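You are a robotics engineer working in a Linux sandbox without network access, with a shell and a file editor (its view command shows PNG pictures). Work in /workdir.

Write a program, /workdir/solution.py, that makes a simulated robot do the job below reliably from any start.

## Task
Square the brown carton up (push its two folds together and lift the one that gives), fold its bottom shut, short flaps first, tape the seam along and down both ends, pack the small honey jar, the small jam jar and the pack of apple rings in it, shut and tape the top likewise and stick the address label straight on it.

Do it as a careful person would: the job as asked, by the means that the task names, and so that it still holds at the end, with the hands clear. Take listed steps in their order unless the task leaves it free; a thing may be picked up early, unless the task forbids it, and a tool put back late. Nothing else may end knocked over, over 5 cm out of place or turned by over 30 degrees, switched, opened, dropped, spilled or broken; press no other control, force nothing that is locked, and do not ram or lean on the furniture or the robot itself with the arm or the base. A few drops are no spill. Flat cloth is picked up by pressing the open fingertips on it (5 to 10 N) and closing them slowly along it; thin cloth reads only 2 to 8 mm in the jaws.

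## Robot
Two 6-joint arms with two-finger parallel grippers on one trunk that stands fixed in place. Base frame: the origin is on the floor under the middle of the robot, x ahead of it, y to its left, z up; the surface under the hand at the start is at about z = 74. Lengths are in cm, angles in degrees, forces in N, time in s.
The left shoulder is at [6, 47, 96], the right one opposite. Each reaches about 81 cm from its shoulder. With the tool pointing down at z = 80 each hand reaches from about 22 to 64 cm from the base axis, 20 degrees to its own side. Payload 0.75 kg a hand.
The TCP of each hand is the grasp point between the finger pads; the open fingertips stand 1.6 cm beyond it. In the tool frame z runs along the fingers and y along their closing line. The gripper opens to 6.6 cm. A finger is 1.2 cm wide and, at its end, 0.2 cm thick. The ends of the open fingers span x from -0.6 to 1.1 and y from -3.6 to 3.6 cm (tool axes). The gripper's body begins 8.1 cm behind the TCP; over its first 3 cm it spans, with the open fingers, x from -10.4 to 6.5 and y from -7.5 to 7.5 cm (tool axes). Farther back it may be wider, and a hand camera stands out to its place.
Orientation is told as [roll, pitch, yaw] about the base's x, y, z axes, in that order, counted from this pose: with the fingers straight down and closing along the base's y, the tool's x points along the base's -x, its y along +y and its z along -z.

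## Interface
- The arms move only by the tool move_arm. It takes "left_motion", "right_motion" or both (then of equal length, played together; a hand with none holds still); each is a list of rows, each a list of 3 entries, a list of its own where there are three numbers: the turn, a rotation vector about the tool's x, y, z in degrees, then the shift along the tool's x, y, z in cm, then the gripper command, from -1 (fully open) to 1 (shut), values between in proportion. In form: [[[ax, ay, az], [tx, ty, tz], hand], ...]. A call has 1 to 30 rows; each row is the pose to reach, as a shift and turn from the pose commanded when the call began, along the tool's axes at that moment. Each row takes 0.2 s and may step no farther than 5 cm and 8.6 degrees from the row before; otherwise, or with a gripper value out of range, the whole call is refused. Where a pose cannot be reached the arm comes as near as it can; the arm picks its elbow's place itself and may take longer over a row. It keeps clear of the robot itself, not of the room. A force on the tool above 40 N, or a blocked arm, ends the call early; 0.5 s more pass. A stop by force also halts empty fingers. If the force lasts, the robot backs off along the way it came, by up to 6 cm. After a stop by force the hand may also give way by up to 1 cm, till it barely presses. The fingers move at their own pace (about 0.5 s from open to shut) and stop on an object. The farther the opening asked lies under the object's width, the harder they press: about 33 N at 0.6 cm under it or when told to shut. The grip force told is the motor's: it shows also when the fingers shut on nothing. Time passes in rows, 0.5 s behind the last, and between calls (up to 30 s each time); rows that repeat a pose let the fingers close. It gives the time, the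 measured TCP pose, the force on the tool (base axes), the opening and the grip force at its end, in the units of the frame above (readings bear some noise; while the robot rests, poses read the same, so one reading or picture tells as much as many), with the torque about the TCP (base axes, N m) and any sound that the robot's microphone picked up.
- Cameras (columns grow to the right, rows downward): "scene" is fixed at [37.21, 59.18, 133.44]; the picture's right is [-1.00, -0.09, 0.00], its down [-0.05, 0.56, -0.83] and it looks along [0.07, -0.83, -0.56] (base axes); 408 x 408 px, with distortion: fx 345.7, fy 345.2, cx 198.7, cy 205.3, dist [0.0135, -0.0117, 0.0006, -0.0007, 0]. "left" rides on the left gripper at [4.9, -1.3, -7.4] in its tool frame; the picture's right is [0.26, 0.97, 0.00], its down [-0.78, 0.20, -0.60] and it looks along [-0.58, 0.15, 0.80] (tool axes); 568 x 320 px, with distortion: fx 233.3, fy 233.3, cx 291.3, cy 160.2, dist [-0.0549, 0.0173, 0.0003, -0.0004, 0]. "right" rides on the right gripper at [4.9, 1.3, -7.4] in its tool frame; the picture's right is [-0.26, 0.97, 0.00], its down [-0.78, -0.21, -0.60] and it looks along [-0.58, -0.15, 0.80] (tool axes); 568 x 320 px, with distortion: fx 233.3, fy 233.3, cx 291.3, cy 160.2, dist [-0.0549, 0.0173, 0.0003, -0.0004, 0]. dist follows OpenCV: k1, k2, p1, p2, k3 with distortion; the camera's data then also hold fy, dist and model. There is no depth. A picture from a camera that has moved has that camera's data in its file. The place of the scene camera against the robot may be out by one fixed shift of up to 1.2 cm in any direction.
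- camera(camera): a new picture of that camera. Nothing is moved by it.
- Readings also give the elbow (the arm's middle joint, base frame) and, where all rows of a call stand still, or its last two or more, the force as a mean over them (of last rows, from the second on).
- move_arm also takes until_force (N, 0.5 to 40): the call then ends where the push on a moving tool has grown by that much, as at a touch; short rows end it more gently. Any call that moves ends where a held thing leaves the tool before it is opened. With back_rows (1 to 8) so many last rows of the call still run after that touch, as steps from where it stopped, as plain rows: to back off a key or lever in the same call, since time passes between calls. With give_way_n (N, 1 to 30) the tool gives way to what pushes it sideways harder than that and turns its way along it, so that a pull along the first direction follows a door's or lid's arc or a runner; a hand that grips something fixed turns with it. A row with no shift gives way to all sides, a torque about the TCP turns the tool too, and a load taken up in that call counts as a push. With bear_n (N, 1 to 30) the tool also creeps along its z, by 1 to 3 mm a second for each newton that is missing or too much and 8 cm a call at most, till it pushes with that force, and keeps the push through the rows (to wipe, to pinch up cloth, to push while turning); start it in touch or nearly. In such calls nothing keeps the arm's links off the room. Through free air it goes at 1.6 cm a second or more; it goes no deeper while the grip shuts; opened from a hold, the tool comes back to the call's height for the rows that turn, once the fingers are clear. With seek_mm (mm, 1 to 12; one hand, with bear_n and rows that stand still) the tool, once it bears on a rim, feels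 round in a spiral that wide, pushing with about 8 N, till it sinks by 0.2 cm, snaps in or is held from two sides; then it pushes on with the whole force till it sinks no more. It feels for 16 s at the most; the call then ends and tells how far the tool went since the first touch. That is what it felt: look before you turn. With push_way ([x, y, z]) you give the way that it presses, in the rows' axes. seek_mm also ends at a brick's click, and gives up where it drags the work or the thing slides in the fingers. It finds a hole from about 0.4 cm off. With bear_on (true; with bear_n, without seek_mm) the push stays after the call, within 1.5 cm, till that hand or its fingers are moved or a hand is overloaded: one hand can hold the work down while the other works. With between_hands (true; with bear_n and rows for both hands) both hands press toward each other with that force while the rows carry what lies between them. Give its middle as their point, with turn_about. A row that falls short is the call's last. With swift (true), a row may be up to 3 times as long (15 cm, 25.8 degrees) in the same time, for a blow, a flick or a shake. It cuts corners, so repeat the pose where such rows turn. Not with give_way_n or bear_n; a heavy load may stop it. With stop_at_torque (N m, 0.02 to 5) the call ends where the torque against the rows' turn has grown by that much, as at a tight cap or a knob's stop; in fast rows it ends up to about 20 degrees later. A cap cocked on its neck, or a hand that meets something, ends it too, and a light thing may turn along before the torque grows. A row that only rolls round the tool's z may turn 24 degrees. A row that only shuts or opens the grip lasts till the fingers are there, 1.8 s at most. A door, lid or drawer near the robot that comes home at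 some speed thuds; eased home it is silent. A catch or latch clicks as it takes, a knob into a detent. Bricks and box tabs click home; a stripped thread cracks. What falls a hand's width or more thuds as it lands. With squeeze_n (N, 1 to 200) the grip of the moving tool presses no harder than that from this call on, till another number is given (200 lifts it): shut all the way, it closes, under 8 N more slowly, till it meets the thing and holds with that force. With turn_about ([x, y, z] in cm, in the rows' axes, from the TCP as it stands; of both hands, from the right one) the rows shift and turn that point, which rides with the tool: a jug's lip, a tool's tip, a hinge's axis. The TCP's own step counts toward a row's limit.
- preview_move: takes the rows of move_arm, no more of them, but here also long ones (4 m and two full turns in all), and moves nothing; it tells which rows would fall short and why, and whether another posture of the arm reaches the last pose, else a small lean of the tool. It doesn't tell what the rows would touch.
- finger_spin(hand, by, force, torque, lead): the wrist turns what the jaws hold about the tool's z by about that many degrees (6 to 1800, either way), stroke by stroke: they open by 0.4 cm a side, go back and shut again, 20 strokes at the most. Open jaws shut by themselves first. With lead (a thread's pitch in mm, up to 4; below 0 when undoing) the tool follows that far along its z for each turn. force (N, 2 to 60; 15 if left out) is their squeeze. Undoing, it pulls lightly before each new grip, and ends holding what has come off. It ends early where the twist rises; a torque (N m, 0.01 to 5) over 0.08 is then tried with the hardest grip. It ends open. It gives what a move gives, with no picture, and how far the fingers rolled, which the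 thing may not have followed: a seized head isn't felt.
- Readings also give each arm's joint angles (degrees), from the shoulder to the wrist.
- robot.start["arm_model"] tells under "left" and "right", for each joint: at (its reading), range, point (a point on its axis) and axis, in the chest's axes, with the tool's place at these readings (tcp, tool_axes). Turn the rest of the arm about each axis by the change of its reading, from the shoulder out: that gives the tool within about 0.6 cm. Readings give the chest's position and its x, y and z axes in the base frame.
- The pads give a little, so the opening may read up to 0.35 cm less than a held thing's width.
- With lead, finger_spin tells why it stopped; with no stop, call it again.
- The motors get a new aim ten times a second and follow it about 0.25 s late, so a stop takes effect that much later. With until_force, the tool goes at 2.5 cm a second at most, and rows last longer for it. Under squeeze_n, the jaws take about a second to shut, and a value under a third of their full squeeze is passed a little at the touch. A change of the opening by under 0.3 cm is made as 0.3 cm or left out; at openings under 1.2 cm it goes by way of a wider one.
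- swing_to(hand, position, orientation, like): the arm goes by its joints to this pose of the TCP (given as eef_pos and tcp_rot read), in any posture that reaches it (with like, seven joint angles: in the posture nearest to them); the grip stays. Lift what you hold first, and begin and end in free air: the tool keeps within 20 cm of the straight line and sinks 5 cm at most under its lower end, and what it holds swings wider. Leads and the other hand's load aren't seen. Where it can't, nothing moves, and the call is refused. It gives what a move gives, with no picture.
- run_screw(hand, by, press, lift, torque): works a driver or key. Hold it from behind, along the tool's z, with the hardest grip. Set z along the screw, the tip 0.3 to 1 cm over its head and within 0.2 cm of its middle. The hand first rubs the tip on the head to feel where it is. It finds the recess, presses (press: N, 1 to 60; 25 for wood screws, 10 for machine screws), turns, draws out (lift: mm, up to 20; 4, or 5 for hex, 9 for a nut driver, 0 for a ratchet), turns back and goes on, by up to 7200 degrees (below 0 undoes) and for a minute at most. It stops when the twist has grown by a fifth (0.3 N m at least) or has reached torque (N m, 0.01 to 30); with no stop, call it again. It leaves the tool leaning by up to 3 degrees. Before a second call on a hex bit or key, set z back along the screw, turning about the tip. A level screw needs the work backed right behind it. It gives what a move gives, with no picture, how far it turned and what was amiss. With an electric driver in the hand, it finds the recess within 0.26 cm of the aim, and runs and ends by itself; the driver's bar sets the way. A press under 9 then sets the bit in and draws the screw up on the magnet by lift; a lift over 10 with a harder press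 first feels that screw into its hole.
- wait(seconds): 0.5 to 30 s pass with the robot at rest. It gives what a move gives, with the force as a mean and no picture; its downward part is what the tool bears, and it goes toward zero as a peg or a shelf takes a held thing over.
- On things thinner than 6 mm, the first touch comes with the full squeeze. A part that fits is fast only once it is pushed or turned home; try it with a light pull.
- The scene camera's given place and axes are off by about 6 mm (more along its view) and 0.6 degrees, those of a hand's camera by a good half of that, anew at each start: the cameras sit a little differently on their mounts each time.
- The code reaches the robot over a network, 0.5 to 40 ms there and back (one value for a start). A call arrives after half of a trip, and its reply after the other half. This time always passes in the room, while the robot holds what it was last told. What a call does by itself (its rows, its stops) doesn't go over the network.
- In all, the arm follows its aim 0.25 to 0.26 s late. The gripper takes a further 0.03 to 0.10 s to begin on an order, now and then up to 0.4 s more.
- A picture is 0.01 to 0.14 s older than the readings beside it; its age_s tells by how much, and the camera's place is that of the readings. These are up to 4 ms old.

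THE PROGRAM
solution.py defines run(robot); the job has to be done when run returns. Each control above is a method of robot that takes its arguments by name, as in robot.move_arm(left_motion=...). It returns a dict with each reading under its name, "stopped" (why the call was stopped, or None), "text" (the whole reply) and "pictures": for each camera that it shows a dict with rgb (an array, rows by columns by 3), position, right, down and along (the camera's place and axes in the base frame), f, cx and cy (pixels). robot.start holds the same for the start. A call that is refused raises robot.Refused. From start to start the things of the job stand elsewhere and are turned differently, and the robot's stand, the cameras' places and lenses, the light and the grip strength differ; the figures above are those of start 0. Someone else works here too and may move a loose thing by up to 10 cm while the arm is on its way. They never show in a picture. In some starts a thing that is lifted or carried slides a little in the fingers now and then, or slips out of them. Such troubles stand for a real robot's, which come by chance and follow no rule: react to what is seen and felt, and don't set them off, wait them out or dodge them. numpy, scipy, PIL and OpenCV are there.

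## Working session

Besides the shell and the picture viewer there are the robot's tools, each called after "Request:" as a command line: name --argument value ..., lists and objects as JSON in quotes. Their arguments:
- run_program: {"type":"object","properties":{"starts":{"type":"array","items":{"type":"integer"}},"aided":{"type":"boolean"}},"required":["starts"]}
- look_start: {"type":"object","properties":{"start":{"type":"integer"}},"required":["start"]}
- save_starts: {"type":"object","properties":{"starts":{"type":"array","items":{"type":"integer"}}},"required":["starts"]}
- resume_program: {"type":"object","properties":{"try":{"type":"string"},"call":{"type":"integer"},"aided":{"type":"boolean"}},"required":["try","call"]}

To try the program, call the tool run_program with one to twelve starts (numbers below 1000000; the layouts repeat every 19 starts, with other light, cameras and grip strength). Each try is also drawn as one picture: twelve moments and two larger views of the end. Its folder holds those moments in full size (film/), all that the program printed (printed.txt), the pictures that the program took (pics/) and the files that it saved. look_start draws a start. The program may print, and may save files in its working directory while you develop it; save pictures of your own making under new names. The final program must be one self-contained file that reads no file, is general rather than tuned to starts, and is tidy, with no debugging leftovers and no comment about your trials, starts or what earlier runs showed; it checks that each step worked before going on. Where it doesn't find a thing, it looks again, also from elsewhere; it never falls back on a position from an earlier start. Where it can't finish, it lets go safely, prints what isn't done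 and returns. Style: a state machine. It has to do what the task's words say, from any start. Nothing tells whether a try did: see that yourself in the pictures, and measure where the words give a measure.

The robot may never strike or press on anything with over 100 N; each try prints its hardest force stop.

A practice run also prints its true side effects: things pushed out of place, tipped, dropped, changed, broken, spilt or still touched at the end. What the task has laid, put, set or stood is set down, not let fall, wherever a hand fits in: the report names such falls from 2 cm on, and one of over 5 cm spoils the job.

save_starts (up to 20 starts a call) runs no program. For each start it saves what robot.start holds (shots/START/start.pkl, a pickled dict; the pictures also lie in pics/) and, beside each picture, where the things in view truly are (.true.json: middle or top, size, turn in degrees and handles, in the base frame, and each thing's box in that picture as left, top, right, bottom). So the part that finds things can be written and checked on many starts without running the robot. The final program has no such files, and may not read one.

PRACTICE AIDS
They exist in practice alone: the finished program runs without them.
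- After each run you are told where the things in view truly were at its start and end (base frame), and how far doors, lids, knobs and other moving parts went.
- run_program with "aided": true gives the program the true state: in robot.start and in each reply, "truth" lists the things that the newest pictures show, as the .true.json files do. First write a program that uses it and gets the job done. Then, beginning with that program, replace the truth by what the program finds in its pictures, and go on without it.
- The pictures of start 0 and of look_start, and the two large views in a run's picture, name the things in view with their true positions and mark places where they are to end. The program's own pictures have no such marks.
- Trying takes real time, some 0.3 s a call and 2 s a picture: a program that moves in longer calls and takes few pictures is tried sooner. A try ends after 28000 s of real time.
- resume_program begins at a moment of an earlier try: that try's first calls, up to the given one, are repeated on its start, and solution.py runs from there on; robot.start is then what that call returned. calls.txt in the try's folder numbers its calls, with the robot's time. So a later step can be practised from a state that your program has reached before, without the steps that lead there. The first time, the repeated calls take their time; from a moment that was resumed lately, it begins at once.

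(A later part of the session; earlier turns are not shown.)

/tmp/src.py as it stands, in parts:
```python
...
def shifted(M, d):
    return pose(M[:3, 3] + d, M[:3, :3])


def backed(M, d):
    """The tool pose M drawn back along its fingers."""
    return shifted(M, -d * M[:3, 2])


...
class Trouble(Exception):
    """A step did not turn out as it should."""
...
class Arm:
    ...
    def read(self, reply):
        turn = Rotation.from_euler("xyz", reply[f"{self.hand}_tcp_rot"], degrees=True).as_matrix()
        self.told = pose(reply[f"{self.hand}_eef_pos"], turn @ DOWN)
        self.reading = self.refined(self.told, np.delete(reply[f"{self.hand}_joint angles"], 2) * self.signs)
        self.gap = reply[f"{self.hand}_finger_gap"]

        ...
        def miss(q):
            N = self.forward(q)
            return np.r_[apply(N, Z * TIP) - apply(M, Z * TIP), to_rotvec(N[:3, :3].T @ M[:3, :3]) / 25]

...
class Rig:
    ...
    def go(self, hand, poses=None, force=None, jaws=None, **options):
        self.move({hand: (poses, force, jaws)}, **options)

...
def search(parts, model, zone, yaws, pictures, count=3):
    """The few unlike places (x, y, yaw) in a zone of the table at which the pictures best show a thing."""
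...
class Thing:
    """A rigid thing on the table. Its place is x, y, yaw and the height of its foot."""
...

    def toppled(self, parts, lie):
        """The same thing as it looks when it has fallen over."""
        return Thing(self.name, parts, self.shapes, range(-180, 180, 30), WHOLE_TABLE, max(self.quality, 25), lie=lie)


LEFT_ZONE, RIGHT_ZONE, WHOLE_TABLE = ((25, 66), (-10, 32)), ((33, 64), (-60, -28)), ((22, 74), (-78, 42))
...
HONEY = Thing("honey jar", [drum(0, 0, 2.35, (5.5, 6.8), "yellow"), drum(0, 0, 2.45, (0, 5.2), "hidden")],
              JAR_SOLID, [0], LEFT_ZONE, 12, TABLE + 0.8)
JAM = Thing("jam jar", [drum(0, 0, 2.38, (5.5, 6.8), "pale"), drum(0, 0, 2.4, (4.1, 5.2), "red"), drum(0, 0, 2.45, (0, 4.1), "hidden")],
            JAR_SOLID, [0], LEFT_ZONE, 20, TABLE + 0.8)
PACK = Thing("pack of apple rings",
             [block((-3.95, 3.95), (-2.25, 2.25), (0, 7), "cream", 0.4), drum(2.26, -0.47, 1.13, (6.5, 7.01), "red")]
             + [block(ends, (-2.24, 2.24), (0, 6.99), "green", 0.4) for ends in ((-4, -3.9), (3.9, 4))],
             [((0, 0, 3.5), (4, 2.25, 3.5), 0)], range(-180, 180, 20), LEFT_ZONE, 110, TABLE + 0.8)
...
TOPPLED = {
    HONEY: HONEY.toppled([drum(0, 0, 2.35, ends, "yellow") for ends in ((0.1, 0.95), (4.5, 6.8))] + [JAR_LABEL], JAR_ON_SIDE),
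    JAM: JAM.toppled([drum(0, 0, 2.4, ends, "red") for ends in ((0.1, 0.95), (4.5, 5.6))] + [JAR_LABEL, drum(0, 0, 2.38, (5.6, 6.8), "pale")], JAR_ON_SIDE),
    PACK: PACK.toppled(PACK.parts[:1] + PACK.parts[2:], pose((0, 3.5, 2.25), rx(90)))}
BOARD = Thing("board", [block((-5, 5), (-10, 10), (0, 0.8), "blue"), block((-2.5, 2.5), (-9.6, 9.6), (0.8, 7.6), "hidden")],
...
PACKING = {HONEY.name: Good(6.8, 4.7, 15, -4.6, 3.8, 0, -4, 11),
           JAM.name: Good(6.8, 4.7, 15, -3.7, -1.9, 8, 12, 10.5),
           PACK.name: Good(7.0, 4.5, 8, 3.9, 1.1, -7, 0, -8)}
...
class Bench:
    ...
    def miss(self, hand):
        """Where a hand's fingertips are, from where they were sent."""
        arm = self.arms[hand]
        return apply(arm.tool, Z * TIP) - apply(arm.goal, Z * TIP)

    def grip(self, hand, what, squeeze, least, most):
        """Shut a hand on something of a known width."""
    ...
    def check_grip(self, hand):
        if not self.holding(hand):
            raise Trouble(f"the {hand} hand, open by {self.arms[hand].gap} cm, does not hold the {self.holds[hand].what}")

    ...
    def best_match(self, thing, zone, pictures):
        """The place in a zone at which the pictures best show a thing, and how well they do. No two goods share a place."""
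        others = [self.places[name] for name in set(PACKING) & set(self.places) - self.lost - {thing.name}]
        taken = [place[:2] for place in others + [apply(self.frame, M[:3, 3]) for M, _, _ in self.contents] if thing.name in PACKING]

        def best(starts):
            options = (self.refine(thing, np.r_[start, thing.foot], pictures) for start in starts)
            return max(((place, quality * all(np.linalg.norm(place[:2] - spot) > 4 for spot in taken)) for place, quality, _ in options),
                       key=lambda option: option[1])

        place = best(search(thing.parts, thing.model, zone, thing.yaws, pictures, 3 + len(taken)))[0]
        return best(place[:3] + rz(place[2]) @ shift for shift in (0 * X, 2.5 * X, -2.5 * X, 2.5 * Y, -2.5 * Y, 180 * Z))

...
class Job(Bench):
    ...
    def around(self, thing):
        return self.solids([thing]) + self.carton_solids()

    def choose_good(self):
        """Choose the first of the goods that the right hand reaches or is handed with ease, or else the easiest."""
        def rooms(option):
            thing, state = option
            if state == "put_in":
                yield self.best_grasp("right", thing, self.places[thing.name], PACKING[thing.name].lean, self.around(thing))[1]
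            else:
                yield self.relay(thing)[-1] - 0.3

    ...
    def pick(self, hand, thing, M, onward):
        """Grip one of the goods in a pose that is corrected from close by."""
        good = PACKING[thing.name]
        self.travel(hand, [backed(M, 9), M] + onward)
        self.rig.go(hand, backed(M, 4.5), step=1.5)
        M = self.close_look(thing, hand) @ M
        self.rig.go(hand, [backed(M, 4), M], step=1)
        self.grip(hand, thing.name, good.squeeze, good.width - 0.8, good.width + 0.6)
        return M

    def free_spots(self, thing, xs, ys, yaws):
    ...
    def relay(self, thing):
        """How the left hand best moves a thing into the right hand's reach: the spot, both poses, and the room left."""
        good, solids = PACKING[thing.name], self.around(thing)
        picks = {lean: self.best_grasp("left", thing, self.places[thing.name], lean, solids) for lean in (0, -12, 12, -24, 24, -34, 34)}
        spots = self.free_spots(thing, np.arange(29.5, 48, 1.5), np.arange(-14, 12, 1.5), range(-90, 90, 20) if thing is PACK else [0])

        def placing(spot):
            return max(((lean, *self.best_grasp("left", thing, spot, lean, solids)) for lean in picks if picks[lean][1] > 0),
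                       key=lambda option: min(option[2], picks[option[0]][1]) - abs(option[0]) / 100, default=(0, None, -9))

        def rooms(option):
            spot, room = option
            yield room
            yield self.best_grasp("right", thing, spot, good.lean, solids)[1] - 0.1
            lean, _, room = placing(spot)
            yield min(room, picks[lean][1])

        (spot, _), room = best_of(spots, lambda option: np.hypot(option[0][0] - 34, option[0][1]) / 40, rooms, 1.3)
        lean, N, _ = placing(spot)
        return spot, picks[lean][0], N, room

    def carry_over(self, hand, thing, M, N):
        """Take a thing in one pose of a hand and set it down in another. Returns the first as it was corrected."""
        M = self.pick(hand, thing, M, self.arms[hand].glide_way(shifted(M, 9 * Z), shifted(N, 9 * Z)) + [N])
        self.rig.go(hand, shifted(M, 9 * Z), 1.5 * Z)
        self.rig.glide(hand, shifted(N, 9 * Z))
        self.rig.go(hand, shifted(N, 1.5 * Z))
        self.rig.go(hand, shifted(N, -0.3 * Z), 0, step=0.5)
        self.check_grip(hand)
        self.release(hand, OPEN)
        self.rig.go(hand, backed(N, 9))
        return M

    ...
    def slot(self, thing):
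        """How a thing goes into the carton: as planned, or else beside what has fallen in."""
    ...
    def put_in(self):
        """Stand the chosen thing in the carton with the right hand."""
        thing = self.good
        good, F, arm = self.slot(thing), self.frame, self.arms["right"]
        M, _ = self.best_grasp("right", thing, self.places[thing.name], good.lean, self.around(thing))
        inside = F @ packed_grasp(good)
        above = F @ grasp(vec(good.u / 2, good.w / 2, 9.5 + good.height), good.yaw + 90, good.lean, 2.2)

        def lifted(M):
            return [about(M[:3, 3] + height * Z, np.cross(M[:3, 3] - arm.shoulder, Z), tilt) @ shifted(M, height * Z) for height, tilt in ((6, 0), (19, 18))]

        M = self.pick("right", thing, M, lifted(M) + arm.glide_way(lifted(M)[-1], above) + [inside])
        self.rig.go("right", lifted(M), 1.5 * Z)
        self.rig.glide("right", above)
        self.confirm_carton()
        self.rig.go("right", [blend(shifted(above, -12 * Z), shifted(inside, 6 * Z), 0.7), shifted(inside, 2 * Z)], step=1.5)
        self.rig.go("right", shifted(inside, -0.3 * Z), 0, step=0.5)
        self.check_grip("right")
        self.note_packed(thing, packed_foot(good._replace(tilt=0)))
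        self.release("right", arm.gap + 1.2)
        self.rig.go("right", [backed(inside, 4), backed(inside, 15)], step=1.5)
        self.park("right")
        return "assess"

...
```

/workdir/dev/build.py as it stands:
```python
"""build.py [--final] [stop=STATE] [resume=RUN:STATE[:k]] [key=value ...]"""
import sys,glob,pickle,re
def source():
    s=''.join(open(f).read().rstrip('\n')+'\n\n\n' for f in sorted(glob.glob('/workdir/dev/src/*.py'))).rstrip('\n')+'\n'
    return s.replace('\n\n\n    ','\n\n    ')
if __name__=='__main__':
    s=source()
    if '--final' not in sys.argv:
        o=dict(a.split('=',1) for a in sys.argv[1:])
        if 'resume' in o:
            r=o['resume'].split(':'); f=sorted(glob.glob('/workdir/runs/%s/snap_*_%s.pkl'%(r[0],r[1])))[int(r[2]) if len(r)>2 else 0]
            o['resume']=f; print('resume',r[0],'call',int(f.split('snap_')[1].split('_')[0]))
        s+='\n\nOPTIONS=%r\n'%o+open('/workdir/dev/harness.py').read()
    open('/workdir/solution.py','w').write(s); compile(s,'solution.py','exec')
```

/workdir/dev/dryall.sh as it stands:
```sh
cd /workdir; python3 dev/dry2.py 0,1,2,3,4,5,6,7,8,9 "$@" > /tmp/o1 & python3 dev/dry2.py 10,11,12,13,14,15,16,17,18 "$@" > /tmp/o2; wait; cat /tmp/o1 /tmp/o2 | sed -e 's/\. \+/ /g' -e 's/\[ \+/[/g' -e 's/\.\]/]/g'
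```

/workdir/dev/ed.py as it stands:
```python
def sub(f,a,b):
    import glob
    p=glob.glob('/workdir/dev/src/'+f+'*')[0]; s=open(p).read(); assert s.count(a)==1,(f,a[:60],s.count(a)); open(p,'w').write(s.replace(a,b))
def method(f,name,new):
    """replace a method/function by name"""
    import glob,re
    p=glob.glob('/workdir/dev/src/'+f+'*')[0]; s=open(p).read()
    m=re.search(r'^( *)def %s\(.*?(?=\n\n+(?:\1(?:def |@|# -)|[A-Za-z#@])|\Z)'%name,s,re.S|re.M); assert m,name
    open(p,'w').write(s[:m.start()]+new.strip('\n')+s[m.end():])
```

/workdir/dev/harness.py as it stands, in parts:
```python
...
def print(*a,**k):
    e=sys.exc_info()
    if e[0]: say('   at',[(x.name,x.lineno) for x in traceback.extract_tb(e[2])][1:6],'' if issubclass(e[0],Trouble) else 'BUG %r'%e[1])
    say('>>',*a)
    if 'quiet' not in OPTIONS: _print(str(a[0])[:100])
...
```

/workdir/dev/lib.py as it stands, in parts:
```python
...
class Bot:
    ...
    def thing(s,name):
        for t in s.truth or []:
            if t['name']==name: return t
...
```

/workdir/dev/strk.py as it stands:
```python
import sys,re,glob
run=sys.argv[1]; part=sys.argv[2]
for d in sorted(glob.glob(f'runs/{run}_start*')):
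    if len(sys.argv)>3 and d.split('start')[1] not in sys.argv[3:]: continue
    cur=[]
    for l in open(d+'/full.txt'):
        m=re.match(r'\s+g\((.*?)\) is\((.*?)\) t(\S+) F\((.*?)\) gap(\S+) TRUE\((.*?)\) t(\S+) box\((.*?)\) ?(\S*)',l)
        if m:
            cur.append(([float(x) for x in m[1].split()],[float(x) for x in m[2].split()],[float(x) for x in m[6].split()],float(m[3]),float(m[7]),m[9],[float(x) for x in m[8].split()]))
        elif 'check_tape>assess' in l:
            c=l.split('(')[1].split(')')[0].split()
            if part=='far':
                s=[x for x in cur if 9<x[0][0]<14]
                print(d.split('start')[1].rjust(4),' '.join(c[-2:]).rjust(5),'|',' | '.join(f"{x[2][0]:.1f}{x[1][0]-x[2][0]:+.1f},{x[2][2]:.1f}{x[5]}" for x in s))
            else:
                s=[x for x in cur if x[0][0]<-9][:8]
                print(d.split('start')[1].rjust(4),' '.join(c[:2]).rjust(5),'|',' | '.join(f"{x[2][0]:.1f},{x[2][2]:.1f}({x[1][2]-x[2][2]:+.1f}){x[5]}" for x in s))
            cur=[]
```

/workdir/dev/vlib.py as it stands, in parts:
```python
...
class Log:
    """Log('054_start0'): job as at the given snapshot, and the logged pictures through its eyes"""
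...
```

```bash
cd /workdir; cat > /tmp/e2.py <<'EOF'
exec(open('/workdir/dev/ed.py').read())
sub('d','''
    def toppled(self, parts, lie):
        """The same thing as it looks when it has fallen over."""
        return Thing(self.name, parts, self.shapes, range(-180, 180, 30), WHOLE_TABLE, max(self.quality, 25), lie=lie)
''','''
    def likely_places(self, zone, pictures, more):
        return search(self.parts, self.model, zone, self.yaws, pictures, 3 + more)


class Toppled(Thing):
    """A thing that has fallen over. It may lie anywhere, so it is sought by its strong colours alone, and at more places."""

    def __init__(self, thing, parts, lie):
        super().__init__(thing.name, parts, thing.shapes, range(-180, 180, 30), WHOLE_TABLE, max(thing.quality, 25), lie=lie)

    def likely_places(self, zone, pictures, more):
        return search([part for part in self.parts if part.colour != "pale"], self.model, zone, self.yaws, pictures, 16 + more)
''')
sub('d','HONEY.toppled(','Toppled(HONEY, '); sub('d','JAM.toppled(','Toppled(JAM, '); sub('d','PACK.toppled(','Toppled(PACK, ')
sub('f','best(search(thing.parts, thing.model, zone, thing.yaws, pictures, 3 + len(taken)))[0]','best(thing.likely_places(zone, pictures, len(taken)))[0]')
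sub('g','self.places[thing.name], PACKING[thing.name].lean, self.around(thing))[1]','self.places[thing.name], self.slot(thing).lean, self.around(thing))[1]')
sub('g','good, solids = PACKING[thing.name], self.around(thing)','good, solids = self.slot(thing), self.around(thing)')
sub('g','''        self.rig.go(hand, [backed(M, 4), M], step=1)
        self.grip(hand, thing.name''','''        self.rig.go(hand, [backed(M, 4), M], step=1)
        if self.miss(hand)[2] > 1.3:
            raise Trouble(f"the {hand} hand is held up on its way to the {thing.name}")
        self.grip(hand, thing.name''')
sub('g','''        self.rig.go(hand, shifted(M, 9 * Z), 1.5 * Z)
''','''        self.rig.go(hand, shifted(M, 9 * Z), 1.5 * Z)
        self.check_grip(hand)
''')
sub('g','''        self.rig.go("right", lifted(M), 1.5 * Z)
''','''        self.rig.go("right", lifted(M), 1.5 * Z)
        self.check_grip("right")
''')
EOF
python3 /tmp/e2.py; python3 dev/build.py quiet=1 > /dev/null; (python3 /tmp/t5.py 085_start312 1; python3 /tmp/t5.py 085_start311 0) > /tmp/o0 2>&1 & (python3 /tmp/t5.py 085_start314 1; python3 /tmp/t5.py 085_start314 2; python3 - <<'EOF'
exec(open('/workdir/dev/vlib.py').read())
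g=Log('085_start313','choose_good',2); j=g.job; t=time.time(); print(g.snap['n'],j.choose_good(),j.good.name,j.slot(j.good),time.time()-t); r=j.relay(j.good); print(r[0],r[-1])
EOF
) > /tmp/o1 2>&1; wait; cat /tmp/o0 /tmp/o1
```

```text
085_start312 1 17 true [ 48.94 -12.03  76.5 ] 114.0 91 last [ 49.03 -12.05  24.66  73.77]
   carton [(array([46.8, -9.5,  1.1, 74.8]), 2), (array([ 49.1, -12.1,  24.4,  73.9]), 18)] at truth 17
   wide [(array([ 22.7, -30.3,  -0.6,  74.7]), 3), (array([ 49. , -12. ,  24.4,  73.9]), 47)] at truth 42
   close [(array([ 50.3, -12.7,   1.1,  74.8]), 1), (array([  51.8,  -10.7, -158.3,   74.1]), 15)] at truth 6
085_start311 0 17 true [31.17 -1.91 76.5 ] -1.0 91 last [ 29.66   1.04 105.85  74.01]
   carton [(array([ 42.3, -13.7,  -0. ,  74.8]), 0), (array([  46.7,  -11.9, -148.1,   74. ]), 0)] at truth 8
   wide [(array([32.4, -2.6,  0. , 74.8]), 0), (array([ 30.9,  -1.9, -89.5,  73.9]), 40)] at truth 41
   close [(array([32. , -2.8, -0.1, 74.8]), 2), (array([ 30.9,  -1.9, -90.8,  73.7]), 53)] at truth 53
085_start314 1 13 true [47.78  1.11 76.5 ] -179.0 91 last [48.  -2.4  0.  74. ]
   carton [(array([28.5, -5.3,  0.9, 74.8]), 4), (array([ 36.5,  -5.9, -60. ,  74. ]), 0)] at truth 7
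   wide [(array([44.1, 18. ,  0.8, 74.6]), 4), (array([47.8,  1.1, 89.8, 74. ]), 78)] at truth 78
   close [(array([43.3,  0.9,  0.1, 74.7]), 2), (array([47.9,  1.2, 90.7, 73.8]), 4)] at truth 3
085_start314 2 17 true [47.78  1.11 76.5 ] -179.0 91 last [48.  -2.4  0.  74. ]
   carton [(array([42.2, -5.2,  2.7, 74.8]), 3), (array([  39.5,   -5.9, -120. ,   74. ]), 0)] at truth 5
   wide [(array([28.6, -5.5,  2.1, 74.6]), 9), (array([47.8,  1.1, 89.9, 74. ]), 95)] at truth 98
   close [(array([44.1, -2.3, -1.1, 74.8]), 0), (array([48. ,  1.3, 92.2, 74. ]), 18)] at truth 17
543 put_in honey jar Good(height=6.8, width=4.7, squeeze=15, u=-4.6, w=3.8, yaw=0, lean=-4, tilt=11) 0.03554797172546387
[40.   2.5  0.  74.8] 1.1591366589883134
```

```bash
cd /workdir; python3 dev/strk.py 085 near 2>&1 | tail -30 | cut -c1-200; grep -h -B8 -A3 'flaps do not lie flat' runs/085_start29/full.txt | cut -c1-170; grep -h -B12 -A2 'held thing left' runs/085_start304/full.txt | grep -v '^     g(' | cut -c1-150
```

```text
  17 60 60 | -10.0,1.2(-0.2)rr | -12.2,-0.3(+0.2) | -11.5,-1.1(+0.3) | -11.5,-1.9(+0.9)r | -11.5,-3.6(+1.0)r | -11.5,-6.1(+1.1)r | -12.2,-6.5(+0.9) | -12.3,-6.2(+0.6)
  29 66 76 | -9.0,1.3(-0.1)rrr | -11.5,-0.2(-0.1) | -11.5,-0.9(+0.2)r | -11.5,-1.8(+0.3) | -11.5,-3.3(+0.4)r | -11.5,-5.3(+0.4)r | -11.6,-6.1(+0.4) | -11.6,-6.0(+0.3)
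 303 45 52 | -9.2,1.3(-0.3)rrr | -11.8,-0.2(+0.1) | -11.4,-0.8(+0.1)r | -11.4,-1.4(+0.4) | -11.5,-3.1(+0.5)r | -11.6,-6.0(+1.0)r | -11.7,-6.6(+0.8) | -11.9,-6.3(+0.7)
 303 21 30 | -9.3,1.3(-0.4)rrr | -11.7,-0.1(-0.1) | -11.5,-0.8(+0.2)r | -11.5,-1.0(+0.3) | -11.5,-3.0(+0.5)r | -11.5,-6.2(+1.1)rsr | -11.8,-6.7(+0.9) | -11.9,-6.3(+0.7)
 304 35 38 | -9.4,1.3(-0.3)rrr | -11.3,0.3(-0.4) | -11.5,-0.8(-0.1) | -11.4,-1.0(+0.0)r | -11.5,-2.7(+0.1)r | -11.5,-5.0(+0.1)r | -11.6,-5.9(+0.0) | -11.7,-5.8(+0.0)
 304 20 26 | -9.4,1.3(-0.3)rrr | -11.6,0.0(-0.2) | -11.4,-0.7(-0.2)r | -11.6,-1.1(+0.1) | -11.6,-2.9(+0.2)r | -11.4,-5.1(+0.2)rsr | -11.6,-5.9(+0.2) | -11.5,-5.8(+0.1)
 307 42 45 | -9.3,1.3(-0.6)rrr | -11.3,0.5(-0.6) | -11.6,-0.8(-0.2) | -11.6,-1.2(-0.1)r | -11.5,-2.6(-0.2)r | -11.6,-4.9(-0.1)r | -11.6,-5.6(-0.1) | -11.7,-5.6(-0.2)
 307 16 19 | -9.5,1.3(-0.6)rrr | -11.3,0.5(-0.6) | -11.6,-0.7(-0.3) | -11.5,-0.9(-0.2)r | -11.6,-2.6(+0.0)r | -11.6,-4.8(+0.0)r | -11.6,-5.6(-0.2)sr | -11.6,-5.5(-0.2)
 309 53 61 | -9.2,1.3(-0.3)rrr | -11.1,0.4(-0.5) | -11.5,-0.7(-0.2)r | -11.5,-1.3(+0.0) | -11.6,-3.0(+0.2)r | -11.5,-5.1(+0.1)r | -11.5,-5.7(+0.0) | -11.7,-5.9(+0.1)
 309 21 29 | -9.6,1.3(-0.4)rrr | -11.4,0.2(-0.3) | -11.5,-0.7(-0.2)r | -11.5,-1.1(+0.0) | -11.6,-3.1(+0.2)r | -11.5,-5.1(+0.2)rsr | -11.6,-5.8(+0.2) | -11.7,-5.8(+0.0)
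 310 83 63 | -9.8,1.3(-0.6)rrr | -11.8,0.4(-0.4) | -11.6,-0.5(-0.3) | -11.5,-1.0(+0.1)r | -11.6,-2.5(+0.0)r | -11.4,-4.9(+0.0)r | -11.7,-5.7(-0.1) | -11.7,-5.5(-0.2)
 310 22 43 | -10.1,1.3(-0.7)rrr | -11.9,0.3(-0.5) | -11.5,-0.6(-0.3) | -11.6,-1.0(+0.1)r | -11.5,-2.7(+0.0)r | -11.6,-5.2(+0.3)rsr | -11.7,-6.0(+0.1) | -11.6,-5.7(-0.1)
 311 49 55 | -9.6,1.3(-0.3)rrr | -11.7,0.1(-0.2) | -11.5,-0.8(-0.1) | -11.5,-1.3(+0.0)r | -11.4,-2.8(+0.1)r | -11.5,-5.1(+0.2)r | -11.6,-5.9(+0.2) | -11.4,-5.6(+0.0)
 311 18 27 | -9.4,1.3(-0.4)rrr | -11.3,0.4(-0.4) | -11.5,-0.8(-0.1) | -11.5,-1.4(+0.1)r | -11.4,-3.1(+0.2)r | -11.5,-5.1(+0.3)rsr | -11.7,-5.9(+0.2) | -11.6,-5.7(+0.0)
 312 71 78 | -9.5,1.3(-0.2)rrr | -11.6,-0.0(-0.1) | -11.5,-0.8(+0.1)r | -11.5,-1.6(+0.3) | -11.5,-2.9(+0.3)r | -11.6,-5.5(+0.6)r | -11.6,-6.1(+0.3) | -11.7,-5.9(+0.3)
 313 57 66 | -9.7,1.3(-0.4)rrr | -11.8,0.1(-0.2) | -11.6,-0.7(-0.2) | -11.5,-1.4(+0.2)r | -11.5,-3.0(+0.3)r | -11.6,-5.3(+0.3)r | -11.6,-5.9(+0.1) | -11.8,-5.7(+0.0)
 313 35 43 | -10.0,1.3(-0.4)rrr | -11.8,0.1(-0.1) | -11.5,-0.8(+0.0) | -11.5,-1.0(+0.1)r | -11.5,-3.1(+0.3)r | -11.4,-5.2(+0.2)rsr | -11.5,-6.0(+0.2) | -11.7,-5.9(+0.1)
 314 48 56 | -9.6,1.3(-0.4)rrr | -11.7,0.0(-0.3) | -11.6,-0.9(+0.1) | -11.5,-1.6(+0.3)r | -11.5,-3.1(+0.2)r | -11.5,-5.0(+0.2)r | -11.7,-5.9(+0.3) | -11.8,-5.6(+0.1)
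 314 20 41 | -9.1,1.3(-0.1)rrr | -11.5,-0.3(+0.0) | -11.5,-0.8(+0.2)r | -11.5,-1.4(+0.4) | -11.5,-3.2(+0.6)r | -11.5,-5.5(+0.7)rsr | -11.6,-6.2(+0.6)r | -11.6,-6.1(+0.5)
 316 57 61 | -9.3,1.3(-0.2)rrr | -11.5,0.0(-0.1) | -11.5,-0.8(+0.1)r | -11.4,-1.5(+0.2) | -11.5,-3.1(+0.4)r | -11.6,-5.5(+0.5)r | -11.4,-6.1(+0.3) | -11.5,-6.0(+0.2)
 316 28 41 | -9.2,1.3(-0.1)rrr | -11.6,-0.2(+0.1) | -11.6,-0.9(+0.2)r | -11.5,-1.1(+0.3) | -11.5,-3.0(+0.4)r | -11.5,-5.3(+0.5)rsr | -11.5,-6.3(+0.5)r | -11.7,-6.1(+0.4)
285 10m assess>fold_short true(37.9 -16.0 -52.8)(93 -2 58 1 0)
300 10m fold_short>assess
305 10m assess>fold_far_long true(38.6 -16.7 -53.0)(92 -2 58 -0 58)
325 12m fold_far_long>assess
330 12m assess>fold_near_long true(39.2 -17.9 -54.0)(91 47 87 -0 86)
342 13m fold_near_long>assess
347 13m assess>press_shut true(39.3 -17.9 -54.2)(90 46 86 48 87)
   at [('press_shut', 1814)] 
>> press_shut: the flaps do not lie flat
358 13m press_shut>recover true(39.1 -17.9 -54.3)(90 90 90 90 90) ERR(0.1 -0.2 -0.5 0.0)(-0 -45 -6 -43 -6)
362 13m recover>assess
367 13m assess>press_shut true(38.4 -16.8 -53.2)(90 51 87 51 87)
     moved 338 red tape gun (25 0 98) (26 -0 96) -52.0 88
     moved 340 red tape gun (26 -0 96) (27 -2 97) -53.0 88
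     moved 342 red tape gun (27 -2 97) (28 -4 99) -53.0 89
     moved 344 red tape gun (28 -4 99) (30 -6 100) -52.0 89
     moved 346 red tape gun (30 -6 100) (31 -7 101) -52.0 90
347 15m tape>return_gun ....r..r.....rr.rr....rrr.rrr...r.r.r...s...
  !! 352 return_gun:1943 heard: thud | row 28 (right hand): the held thing left the tool; the commanded pose is now the measured one
   at [('return_gun', 1943), ('lay_gun_down', 1926), ('g', 22), ('glide', 407), ('go', 396)] 
>> return_gun: stopped in row 28 (right hand): the held thing left the tool; the commanded pose is now the measured one
352 15m return_gun>recover
354 15m recover>assess
```

```bash
cd /workdir; bash dev/dryall.sh 2>&1 | awk '{print $1,$NF}' | tr '\n' ' '; python3 dev/build.py --final; cp solution.py dev/final_086.py; rm -rf dev/src_086; cp -r dev/src dev/src_086; python3 -c "import ast;ast.parse(open('solution.py').read())"; head -30 solution.py; tail -5 solution.py; grep -nE "open\(|pickle|OPTIONS|truth" solution.py; wc solution.py
```

```text
0 n=377 1 n=362 2 n=351 3 n=376 4 n=387 5 n=378 6 n=376 7 n=376 8 n=380 9 n=352 10 n=385 11 n=385 12 n=375 13 n=383 14 n=373 15 n=376 16 n=375 17 n=376 18 n=375 """Square up a carton, tape its bottom, pack it, tape its top and label it.

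Lengths are in cm, angles in degrees and forces in N; poses are 4x4 matrices in the base frame.
The carton's frame has u along the seam, w across it and z up.
"""
import collections
import contextlib
import functools
import itertools
import re

import cv2
import numpy as np
from scipy.optimize import least_squares
from scipy.spatial.transform import Rotation

X, Y, Z = np.eye(3)
TABLE = 74.0
TABLE_EDGE = 27.0  # the table begins at this x or nearer
HANDS = ("left", "right")


# ---------------------------------------------------------------- geometry

def vec(*values):
    return np.array(values, float)


def unit(v):
    return np.asarray(v, float) / np.linalg.norm(v)
        return "assess"


def run(robot):
    Job(robot).run()
  2379  15474 122916 solution.py
```

Request:
run_program --starts '[400,401,402,403,404,405,406,407,408,409,410,411]'

```text
start 400: the program ran to its end; ended at 1129 s after 729 calls; force stops 1, the hardest at 45 N; side effects: none; picture: runs/086_start400/film.png
truly, at the start (base frame, cm): brown carton middle [49.2, -13.9, 74.2], turned -112.0 degrees; small honey jar middle [34.6, 4.4, 78.2], turned -168.0 degrees; brown carton inside top [45.3, -12.3, 81.3], turned -112.0 degrees; small jam jar middle [33.1, 11.5, 78.2], turned -168.0 degrees; pack of apple rings middle [31.5, 18.7, 78.3], turned -168.0 degrees; address label middle [53.9, 9.0, 81.5], turned -63.0 degrees; farm goods board middle [33.1, 11.5, 74.4], turned -168.0 degrees; label feeder middle [57.0, 10.6, 77.7], turned -63.0 degrees; brown carton left bottom flap middle [43.0, -8.1, 74.8], turned to 0.0 degrees (shut 90.0, open 0.0); brown carton front bottom flap middle [41.5, -10.7, 74.2], turned to 0.0 degrees (shut 90.0, open 0.0); brown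 carton back bottom flap middle [36.2, -23.7, 75.1], turned to 0.0 degrees (shut 90.0, open 0.0); brown carton left wall middle [50.4, -11.1, 74.8], turned to 2.0 degrees (shut 90.0, open 0.0); brown carton back wall middle [43.9, -26.8, 75.1], turned to 178.0 degrees (shut 90.0, open 0.0); brown carton left top flap middle [57.8, -14.1, 74.8], turned to 0.0 degrees (shut 90.0, open 0.0); brown carton front top flap middle [57.0, -17.1, 74.2], turned to 0.0 degrees (shut 90.0, open 0.0)
truly, at the end (base frame, cm): brown carton middle [44.7, -12.7, 79.0], turned -48.0 degrees; address label middle [41.8, -15.4, 84.0], turned -136.0 degrees; brown carton right top flap middle [43.9, -22.5, 83.4], turned to 89.9 degrees (shut 90.0, open 0.0); brown carton back top flap middle [36.8, -20.0, 83.8], turned to 90.2 degrees (shut 90.0, open 0.0); red tape gun middle [44.6, -46.4, 76.9], turned 4.0 degrees; brown carton right wall middle [46.3, -25.1, 79.0], turned to 89.6 degrees (shut 90.0, open 0.0); brown carton back wall middle [34.2, -22.5, 79.0], turned to 90.4 degrees (shut 90.0, open 0.0); brown carton front top flap middle [42.1, -15.1, 83.8], turned to 90.3 degrees (shut 90.0, open 0.0); brown carton left top flap middle [35.0, -12.7, 83.4], turned to 89.9 degrees (shut 90.0, open 0.0); brown carton left wall middle [32.6, -10.1, 79.0], turned to 89.6 degrees (shut 90.0, open 0.0)
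truly, parts that move: brown carton left bottom flap turns from 90 (shut) to 0 (open) degrees: 0 at the start, -0.1 to 101.4 on the way, 89.8 at the end; brown carton front bottom flap turns from 90 (shut) to 0 (open) degrees: 0 at the start, 0 to 90.4 on the way, 90.2 at the end; brown carton back bottom flap turns from 90 (shut) to 0 (open) degrees: 0 at the start, -1.5 to 90.4 on the way, 90 at the end; brown carton left wall turns from 90 (shut) to 0 (open) degrees: 2 at the start, 2 to 135 on the way, 89.6 at the end; brown carton back wall turns from 90 (shut) to 0 (open) degrees: 178 at the start, 45 to 178 on the way, 90.4 at the end; brown carton left top flap turns from 90 (shut) to 0 (open) degrees: 0 at the start, -0.8 to 99.9 on the way, 89.9 at the end; brown carton front top flap turns from 90 (shut) to 0 (open) degrees: 0 at the start, -0.5 to 90.3 on the way, 90.3 at the end; brown carton back top flap turns from 90 (shut) to 0 (open) degrees: 0 at the start, 0 to 90.4 on the way, 90.2 at the end
The label lies 1 degrees off the seam's direction.

start 401: the program ran to its end; ended at 1123 s after 699 calls; force stops 1, the hardest at 46 N; side effects: none; picture: runs/086_start401/film.png
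truly, at the start (base frame, cm): small honey jar middle [46.8, 2.5, 78.2], turned -99.0 degrees; brown carton inside top [46.1, -19.0, 81.3], turned -117.0 degrees; small jam jar middle [39.6, 3.6, 78.2], turned -99.0 degrees; pack of apple rings middle [32.3, 4.8, 78.3], turned -99.0 degrees; address label middle [56.6, -0.8, 81.5], turned -88.0 degrees; brown carton back wall middle [43.4, -33.4, 75.1], turned to 178.0 degrees (shut 90.0, open 0.0); brown carton right wall middle [42.0, -36.1, 74.4], turned to 2.0 degrees (shut 90.0, open 0.0); brown carton back top flap middle [50.8, -37.2, 75.1], turned to 0.0 degrees (shut 90.0, open 0.0); brown carton back bottom flap middle [35.9, -29.5, 75.1], turned to 0.0 degrees (shut 90.0, open 0.0); farm goods board middle [39.6, 3.6, 74.4], turned -99.0 degrees; brown carton left wall middle [51.2, -18.3, 74.8], turned to 2.0 degrees (shut 90.0, open 0.0); brown carton front top flap middle [57.2, -24.8, 74.2], turned to 0.0 degrees (shut 90.0, open 0.0); brown carton front bottom flap middle [42.3, -17.1, 74.2], turned to 0.0 degrees (shut 90.0, open 0.0); brown carton left top flap middle [58.3, -22.0, 74.8], turned to 0.0 degrees (shut 90.0, open 0.0); brown carton left bottom flap middle [44.1, -14.6, 74.8], turned to 0.0 degrees (shut 90.0, open 0.0); red tape gun middle [44.8, -60.4, 76.9], turned 21.0 degrees
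truly, at the end (base frame, cm): brown carton middle [48.0, -12.8, 79.0], turned -52.0 degrees; address label middle [44.9, -15.3, 84.0], turned -141.0 degrees; farm goods board middle [39.6, 3.6, 74.4], turned -99.0 degrees; brown carton left top flap middle [38.3, -12.1, 83.4], turned to 89.9 degrees (shut 90.0, open 0.0); brown carton left wall middle [36.1, -9.3, 79.0], turned to 89.4 degrees (shut 90.0, open 0.0); label feeder middle [60.1, -0.6, 77.7], turned -88.0 degrees; brown carton front top flap middle [45.2, -15.0, 83.8], turned to 90.3 degrees (shut 90.0, open 0.0); brown carton back top flap middle [39.6, -19.6, 83.8], turned to 90.2 degrees (shut 90.0, open 0.0); brown carton right top flap middle [46.4, -22.5, 83.4], turned to 89.9 degrees (shut 90.0, open 0.0); brown carton right wall middle [48.6, -25.3, 79.0], turned to 89.4 degrees (shut 90.0, open 0.0)
truly, parts that move: brown carton back wall turns from 90 (shut) to 0 (open) degrees: 178 at the start, 45 to 178 on the way, 90.6 at the end; brown carton right wall turns from 90 (shut) to 0 (open) degrees: 2 at the start, 2 to 135 on the way, 89.4 at the end; brown carton back top flap turns from 90 (shut) to 0 (open) degrees: 0 at the start, -0.2 to 90.4 on the way, 90.2 at the end; brown carton back bottom flap turns from 90 (shut) to 0 (open) degrees: 0 at the start, -1.5 to 90.3 on the way, 90 at the end; brown carton left wall turns from 90 (shut) to 0 (open) degrees: 2 at the start, 2 to 135 on the way, 89.4 at the end; brown carton front top flap turns from 90 (shut) to 0 (open) degrees: 0 at the start, -0.7 to 90.3 on the way, 90.3 at the end; brown carton front bottom flap turns from 90 (shut) to 0 (open) degrees: 0 at the start, 0 to 90.4 on the way, 90 at the end; brown carton left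 top flap turns from 90 (shut) to 0 (open) degrees: 0 at the start, -1.1 to 101.9 on the way, 89.9 at the end
The label lies 1 degrees off the seam's direction.

start 402: the program ran to its end; ended at 1232 s after 799 calls; force stops 0; side effects: none; picture: runs/086_start402/film.png
truly, at the start (base frame, cm): brown carton middle [50.0, -8.1, 74.2], turned -93.0 degrees; small honey jar middle [30.9, 12.2, 78.2], turned 116.0 degrees; brown carton inside top [45.8, -7.8, 81.3], turned -93.0 degrees; small jam jar middle [37.4, 15.3, 78.2], turned 116.0 degrees; pack of apple rings middle [44.1, 18.5, 78.3], turned 116.0 degrees; address label middle [56.6, 13.9, 81.5], turned -65.0 degrees; farm goods board middle [37.4, 15.3, 74.4], turned 116.0 degrees; label feeder middle [59.7, 15.4, 77.7], turned -65.0 degrees; brown carton left bottom flap middle [42.2, -4.6, 74.8], turned to 0.0 degrees (shut 90.0, open 0.0); brown carton front bottom flap middle [41.7, -7.6, 74.2], turned to 0.0 degrees (shut 90.0, open 0.0); brown carton left wall middle [50.2, -5.0, 74.8], turned to 2.0 degrees (shut 90.0, open 0.0); brown carton back bottom flap middle [40.8, -21.5, 75.1], turned to 0.0 degrees (shut 90.0, open 0.0); brown carton right bottom flap middle [41.0, -24.6, 74.4], turned to -0.0 degrees (shut 90.0, open 0.0); brown carton left top flap middle [58.2, -5.5, 74.8], turned to 0.0 degrees (shut 90.0, open 0.0); brown carton back wall middle [49.2, -22.0, 75.1], turned to 178.0 degrees (shut 90.0, open 0.0); brown carton right wall middle [49.0, -25.0, 74.4], turned to 2.0 degrees (shut 90.0, open 0.0)
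truly, at the end (base frame, cm): brown carton middle [45.6, -13.7, 79.0], turned -49.0 degrees; address label middle [42.6, -16.1, 84.0], turned -138.0 degrees; farm goods board middle [37.4, 15.4, 74.4], turned 116.0 degrees; label feeder middle [59.7, 15.4, 77.7], turned -65.0 degrees; brown carton left top flap middle [35.8, -13.3, 83.4], turned to 89.9 degrees (shut 90.0, open 0.0); brown carton front top flap middle [42.8, -16.0, 83.8], turned to 90.3 degrees (shut 90.0, open 0.0); brown carton left wall middle [33.5, -10.6, 79.0], turned to 89.8 degrees (shut 90.0, open 0.0); brown carton back top flap middle [37.4, -20.7, 83.8], turned to 90.2 degrees (shut 90.0, open 0.0); red tape gun middle [44.6, -43.4, 76.9], turned 16.0 degrees; brown carton right top flap middle [44.4, -23.4, 83.4], turned to 90.0 degrees (shut 90.0, open 0.0); brown carton back wall middle [34.7, -23.1, 79.0], turned to 90.2 degrees (shut 90.0, open 0.0); brown carton right wall middle [46.7, -26.1, 79.0], turned to 89.8 degrees (shut 90.0, open 0.0)
truly, parts that move: brown carton left bottom flap turns from 90 (shut) to 0 (open) degrees: 0 at the start, -0.1 to 98.3 on the way, 89.7 at the end; brown carton front bottom flap turns from 90 (shut) to 0 (open) degrees: 0 at the start, 0 to 90.4 on the way, 90 at the end; brown carton left wall turns from 90 (shut) to 0 (open) degrees: 2 at the start, 2 to 135 on the way, 89.8 at the end; brown carton back bottom flap turns from 90 (shut) to 0 (open) degrees: 0 at the start, -1.6 to 90.3 on the way, 90.1 at the end; brown carton right bottom flap turns from 90 (shut) to 0 (open) degrees: -0 at the start, -0.1 to 102.7 on the way, 89.7 at the end; brown carton left top flap turns from 90 (shut) to 0 (open) degrees: 0 at the start, -1.5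 to 98.4 on the way, 89.9 at the end; brown carton back wall turns from 90 (shut) to 0 (open) degrees: 178 at the start, 45 to 178 on the way, 90.2 at the end; brown carton right wall turns from 90 (shut) to 0 (open) degrees: 2 at the start, 2 to 135 on the way, 89.8 at the end
The label lies 1 degrees off the seam's direction.

start 403: the program ran to its end; ended at 1220 s after 796 calls; force stops 1, the hardest at 44 N; side effects: none; picture: runs/086_start403/film.png
truly, at the start (base frame, cm): small honey jar middle [41.3, 23.2, 78.2], turned 1.0 degrees; brown carton inside top [41.8, -6.5, 81.3], turned -80.0 degrees; small jam jar middle [41.4, 15.9, 78.2], turned 1.0 degrees; pack of apple rings middle [41.5, 8.5, 78.3], turned 1.0 degrees; address label middle [52.6, 16.1, 81.5], turned -87.0 degrees; farm goods board middle [41.4, 15.9, 74.4], turned 1.0 degrees; label feeder middle [56.1, 16.3, 77.7], turned -87.0 degrees; brown carton left bottom flap middle [37.6, -4.1, 74.8], turned to 0.0 degrees (shut 90.0, open 0.0); brown carton front bottom flap middle [37.7, -7.1, 74.2], turned to 0.0 degrees (shut 90.0, open 0.0); brown carton back bottom flap middle [40.0, -20.9, 75.1], turned to 0.0 degrees (shut 90.0, open 0.0); brown carton left wall middle [45.5, -2.8, 74.8], turned to 2.0 degrees (shut 90.0, open 0.0); brown carton right bottom flap middle [40.9, -23.8, 74.4], turned to -0.0 degrees (shut 90.0, open 0.0); brown carton back wall middle [48.3, -19.5, 75.1], turned to 178.0 degrees (shut 90.0, open 0.0); brown carton left top flap middle [53.3, -1.4, 74.8], turned to 0.0 degrees (shut 90.0, open 0.0); brown carton front top flap middle [54.2, -4.4, 74.2], turned to 0.0 degrees (shut 90.0, open 0.0); red tape gun middle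 [42.4, -37.7, 76.9], turned 19.0 degrees
truly, at the end (base frame, cm): brown carton middle [45.4, -12.1, 79.0], turned -50.0 degrees; address label middle [42.4, -14.6, 84.0], turned -138.0 degrees; farm goods board middle [41.4, 15.9, 74.4], turned 1.0 degrees; label feeder middle [56.1, 16.3, 77.7], turned -87.0 degrees; brown carton left top flap middle [35.7, -11.6, 83.4], turned to 90.0 degrees (shut 90.0, open 0.0); brown carton front top flap middle [42.6, -14.4, 83.8], turned to 90.3 degrees (shut 90.0, open 0.0); brown carton left wall middle [33.4, -8.9, 79.0], turned to 89.5 degrees (shut 90.0, open 0.0); red tape gun middle [42.2, -37.6, 76.9], turned 22.0 degrees; brown carton right top flap middle [44.1, -21.8, 83.4], turned to 90.0 degrees (shut 90.0, open 0.0); brown carton right wall middle [46.4, -24.6, 79.0], turned to 89.5 degrees (shut 90.0, open 0.0); brown carton back top flap middle [37.1, -19.1, 83.8], turned to 90.2 degrees (shut 90.0, open 0.0); brown carton back wall middle [34.4, -21.4, 79.0], turned to 90.5 degrees (shut 90.0, open 0.0); carton leaflet middle [76.7, -2.6, 87.3], turned -89.0 degrees
truly, parts that move: brown carton left bottom flap turns from 90 (shut) to 0 (open) degrees: 0 at the start, -0.2 to 110.8 on the way, 89.7 at the end; brown carton front bottom flap turns from 90 (shut) to 0 (open) degrees: 0 at the start, 0 to 90.4 on the way, 90 at the end; brown carton back bottom flap turns from 90 (shut) to 0 (open) degrees: 0 at the start, -1.5 to 90.3 on the way, 90 at the end; brown carton left wall turns from 90 (shut) to 0 (open) degrees: 2 at the start, 2 to 135 on the way, 89.5 at the end; brown carton right bottom flap turns from 90 (shut) to 0 (open) degrees: -0 at the start, -0.1 to 104.2 on the way, 89.8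 at the end; brown carton back wall turns from 90 (shut) to 0 (open) degrees: 178 at the start, 45 to 178 on the way, 90.5 at the end; brown carton left top flap turns from 90 (shut) to 0 (open) degrees: 0 at the start, -1.3 to 102.6 on the way, 90 at the end; brown carton front top flap turns from 90 (shut) to 0 (open) degrees: 0 at the start, -0.8 to 90.4 on the way, 90.3 at the end
The label lies 2 degrees off the seam's direction.

start 404: the program ran to its end; ended at 1264 s after 840 calls; force stops 1, the hardest at 43 N; side effects: none; picture: runs/086_start404/film.png
truly, at the start (base frame, cm): small honey jar middle [51.8, 5.9, 78.2], turned -119.0 degrees; brown carton inside top [49.6, -19.5, 81.3], turned -92.0 degrees; small jam jar middle [45.5, 9.5, 78.2], turned -119.0 degrees; pack of apple rings middle [39.0, 13.1, 78.3], turned -119.0 degrees; address label middle [63.1, 9.8, 81.5], turned -111.0 degrees; farm goods board middle [45.5, 9.5, 74.4], turned -119.0 degrees; brown carton left bottom flap middle [45.9, -16.3, 74.8], turned to 0.0 degrees (shut 90.0, open 0.0); brown carton front bottom flap middle [45.5, -19.3, 74.2], turned to 0.0 degrees (shut 90.0, open 0.0); brown carton left wall middle [53.9, -16.6, 74.8], turned to 2.0 degrees (shut 90.0, open 0.0); brown carton back bottom flap middle [45.1, -33.3, 75.1], turned to 0.0 degrees (shut 90.0, open 0.0); brown carton right bottom flap middle [45.4, -36.4, 74.4], turned to -0.0 degrees (shut 90.0, open 0.0); label feeder middle [66.4, 8.5, 77.7], turned -111.0 degrees; brown carton back wall middle [53.5, -33.6, 75.1], turned to 178.0 degrees (shut 90.0, open 0.0); brown carton left top flap middle [61.9, -16.8, 74.8], turned to 0.0 degrees (shut 90.0, open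 0.0); brown carton right wall middle [53.4, -36.6, 74.4], turned to 2.0 degrees (shut 90.0, open 0.0); brown carton front top flap middle [62.2, -19.8, 74.2], turned to 0.0 degrees (shut 90.0, open 0.0)
truly, at the end (base frame, cm): brown carton middle [45.2, -12.8, 79.0], turned -49.0 degrees; address label middle [42.2, -15.5, 84.0], turned -137.0 degrees; farm goods board middle [45.5, 9.5, 74.4], turned -119.0 degrees; brown carton right top flap middle [44.2, -22.6, 83.4], turned to 90.0 degrees (shut 90.0, open 0.0); brown carton left top flap middle [35.5, -12.6, 83.4], turned to 90.0 degrees (shut 90.0, open 0.0); brown carton back top flap middle [37.2, -20.0, 83.8], turned to 90.2 degrees (shut 90.0, open 0.0); brown carton right wall middle [46.5, -25.3, 79.0], turned to 89.7 degrees (shut 90.0, open 0.0); brown carton front top flap middle [42.6, -15.2, 83.8], turned to 90.3 degrees (shut 90.0, open 0.0); brown carton left wall middle [33.1, -9.9, 79.0], turned to 89.7 degrees (shut 90.0, open 0.0); label feeder middle [66.4, 8.5, 77.7], turned -111.0 degrees; red tape gun middle [50.9, -53.7, 76.9], turned 2.0 degrees; brown carton back wall middle [34.5, -22.3, 79.0], turned to 90.3 degrees (shut 90.0, open 0.0)
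truly, parts that move: brown carton left bottom flap turns from 90 (shut) to 0 (open) degrees: 0 at the start, 0 to 101.2 on the way, 89.7 at the end; brown carton front bottom flap turns from 90 (shut) to 0 (open) degrees: 0 at the start, -0.3 to 90.4 on the way, 90.2 at the end; brown carton left wall turns from 90 (shut) to 0 (open) degrees: 2 at the start, 2 to 135 on the way, 89.7 at the end; brown carton back bottom flap turns from 90 (shut) to 0 (open) degrees: 0 at the start, -1.5 to 90.3 on the way, 90.1 at the end; brown carton right bottom flap turns from 90 (shut) to 0 (open) degrees: -0 at the start, -0.1 to 103.1 on the way, 89.8 at the end; brown carton back wall turns from 90 (shut) to 0 (open) degrees: 178 at the start, 45 to 178 on the way, 90.3 at the end; brown carton left top flap turns from 90 (shut) to 0 (open) degrees: 0 at the start, -1.8 to 101.6 on the way, 90 at the end; brown carton right wall turns from 90 (shut) to 0 (open) degrees: 2 at the start, 2 to 135 on the way, 89.7 at the end
The label lies 2 degrees off the seam's direction.

start 405: the program ran to its end; ended at 1311 s after 868 calls; force stops 1, the hardest at 46 N; side effects: none; picture: runs/086_start405/film.png
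truly, at the start (base frame, cm): brown carton middle [45.3, -9.0, 74.2], turned -98.0 degrees; small honey jar middle [30.5, 24.0, 78.2], turned 7.0 degrees; brown carton inside top [41.1, -8.5, 81.3], turned -98.0 degrees; small jam jar middle [31.4, 16.7, 78.2], turned 7.0 degrees; pack of apple rings middle [32.3, 9.4, 78.3], turned 7.0 degrees; address label middle [57.7, 14.6, 81.5], turned -74.0 degrees; farm goods board middle [31.4, 16.7, 74.4], turned 7.0 degrees; label feeder middle [61.0, 15.5, 77.7], turned -74.0 degrees; brown carton left bottom flap middle [37.8, -5.0, 74.8], turned to 0.0 degrees (shut 90.0, open 0.0); brown carton front bottom flap middle [37.0, -7.9, 74.2], turned to 0.0 degrees (shut 90.0, open 0.0); brown carton back bottom flap middle [35.1, -21.8, 75.1], turned to 0.0 degrees (shut 90.0, open 0.0); brown carton left wall middle [45.7, -6.0, 74.8], turned to 2.0 degrees (shut 90.0, open 0.0); brown carton right bottom flap middle [35.1, -24.8, 74.4], turned to -0.0 degrees (shut 90.0, open 0.0); brown carton back wall middle [43.4, -22.9, 75.1], turned to 178.0 degrees (shut 90.0, open 0.0); brown carton right wall middle [43.0, -25.9, 74.4], turned to 2.0 degrees (shut 90.0, open 0.0); brown carton left top flap middle [53.6, -7.1, 74.8], turned to 0.0 degrees (shut 90.0, open 0.0)
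truly, at the end (base frame, cm): brown carton middle [45.9, -13.1, 79.0], turned -50.0 degrees; address label middle [42.8, -15.7, 84.0], turned -139.0 degrees; farm goods board middle [31.4, 16.7, 74.4], turned 7.0 degrees; label feeder middle [61.0, 15.5, 77.7], turned -74.0 degrees; brown carton left top flap middle [36.1, -12.7, 83.4], turned to 90.0 degrees (shut 90.0, open 0.0); brown carton left wall middle [33.8, -10.0, 79.0], turned to 89.6 degrees (shut 90.0, open 0.0); brown carton front top flap middle [43.1, -15.4, 83.8], turned to 90.3 degrees (shut 90.0, open 0.0); brown carton right top flap middle [44.6, -22.9, 83.4], turned to 90.0 degrees (shut 90.0, open 0.0); brown carton back top flap middle [37.6, -20.1, 83.8], turned to 90.2 degrees (shut 90.0, open 0.0); red tape gun middle [43.8, -43.6, 76.9], turned 8.0 degrees; brown carton right wall middle [46.9, -25.6, 79.0], turned to 89.6 degrees (shut 90.0, open 0.0)
truly, parts that move: brown carton left bottom flap turns from 90 (shut) to 0 (open) degrees: 0 at the start, -0.1 to 102.3 on the way, 89.7 at the end; brown carton front bottom flap turns from 90 (shut) to 0 (open) degrees: 0 at the start, 0 to 90.4 on the way, 90 at the end; brown carton back bottom flap turns from 90 (shut) to 0 (open) degrees: 0 at the start, -1.5 to 90.3 on the way, 90 at the end; brown carton left wall turns from 90 (shut) to 0 (open) degrees: 2 at the start, 2 to 135 on the way, 89.6 at the end; brown carton right bottom flap turns from 90 (shut) to 0 (open) degrees: -0 at the start, -0.2 to 102.8 on the way, 89.7 at the end; brown carton back wall turns from 90 (shut) to 0 (open) degrees: 178 at the start, 45 to 178 on the way, 90.4 at the end; brown carton right wall turns from 90 (shut) to 0 (open) degrees: 2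 at the start, 2 to 135 on the way, 89.6 at the end; brown carton left top flap turns from 90 (shut) to 0 (open) degrees: 0 at the start, -2.1 to 102.9 on the way, 90 at the end
put_in: the right hand is held up on its way to the jam jar
The label lies 1 degrees off the seam's direction.

start 406: the program ran to its end; ended at 1232 s after 813 calls; force stops 0; side effects: none; picture: runs/086_start406/film.png
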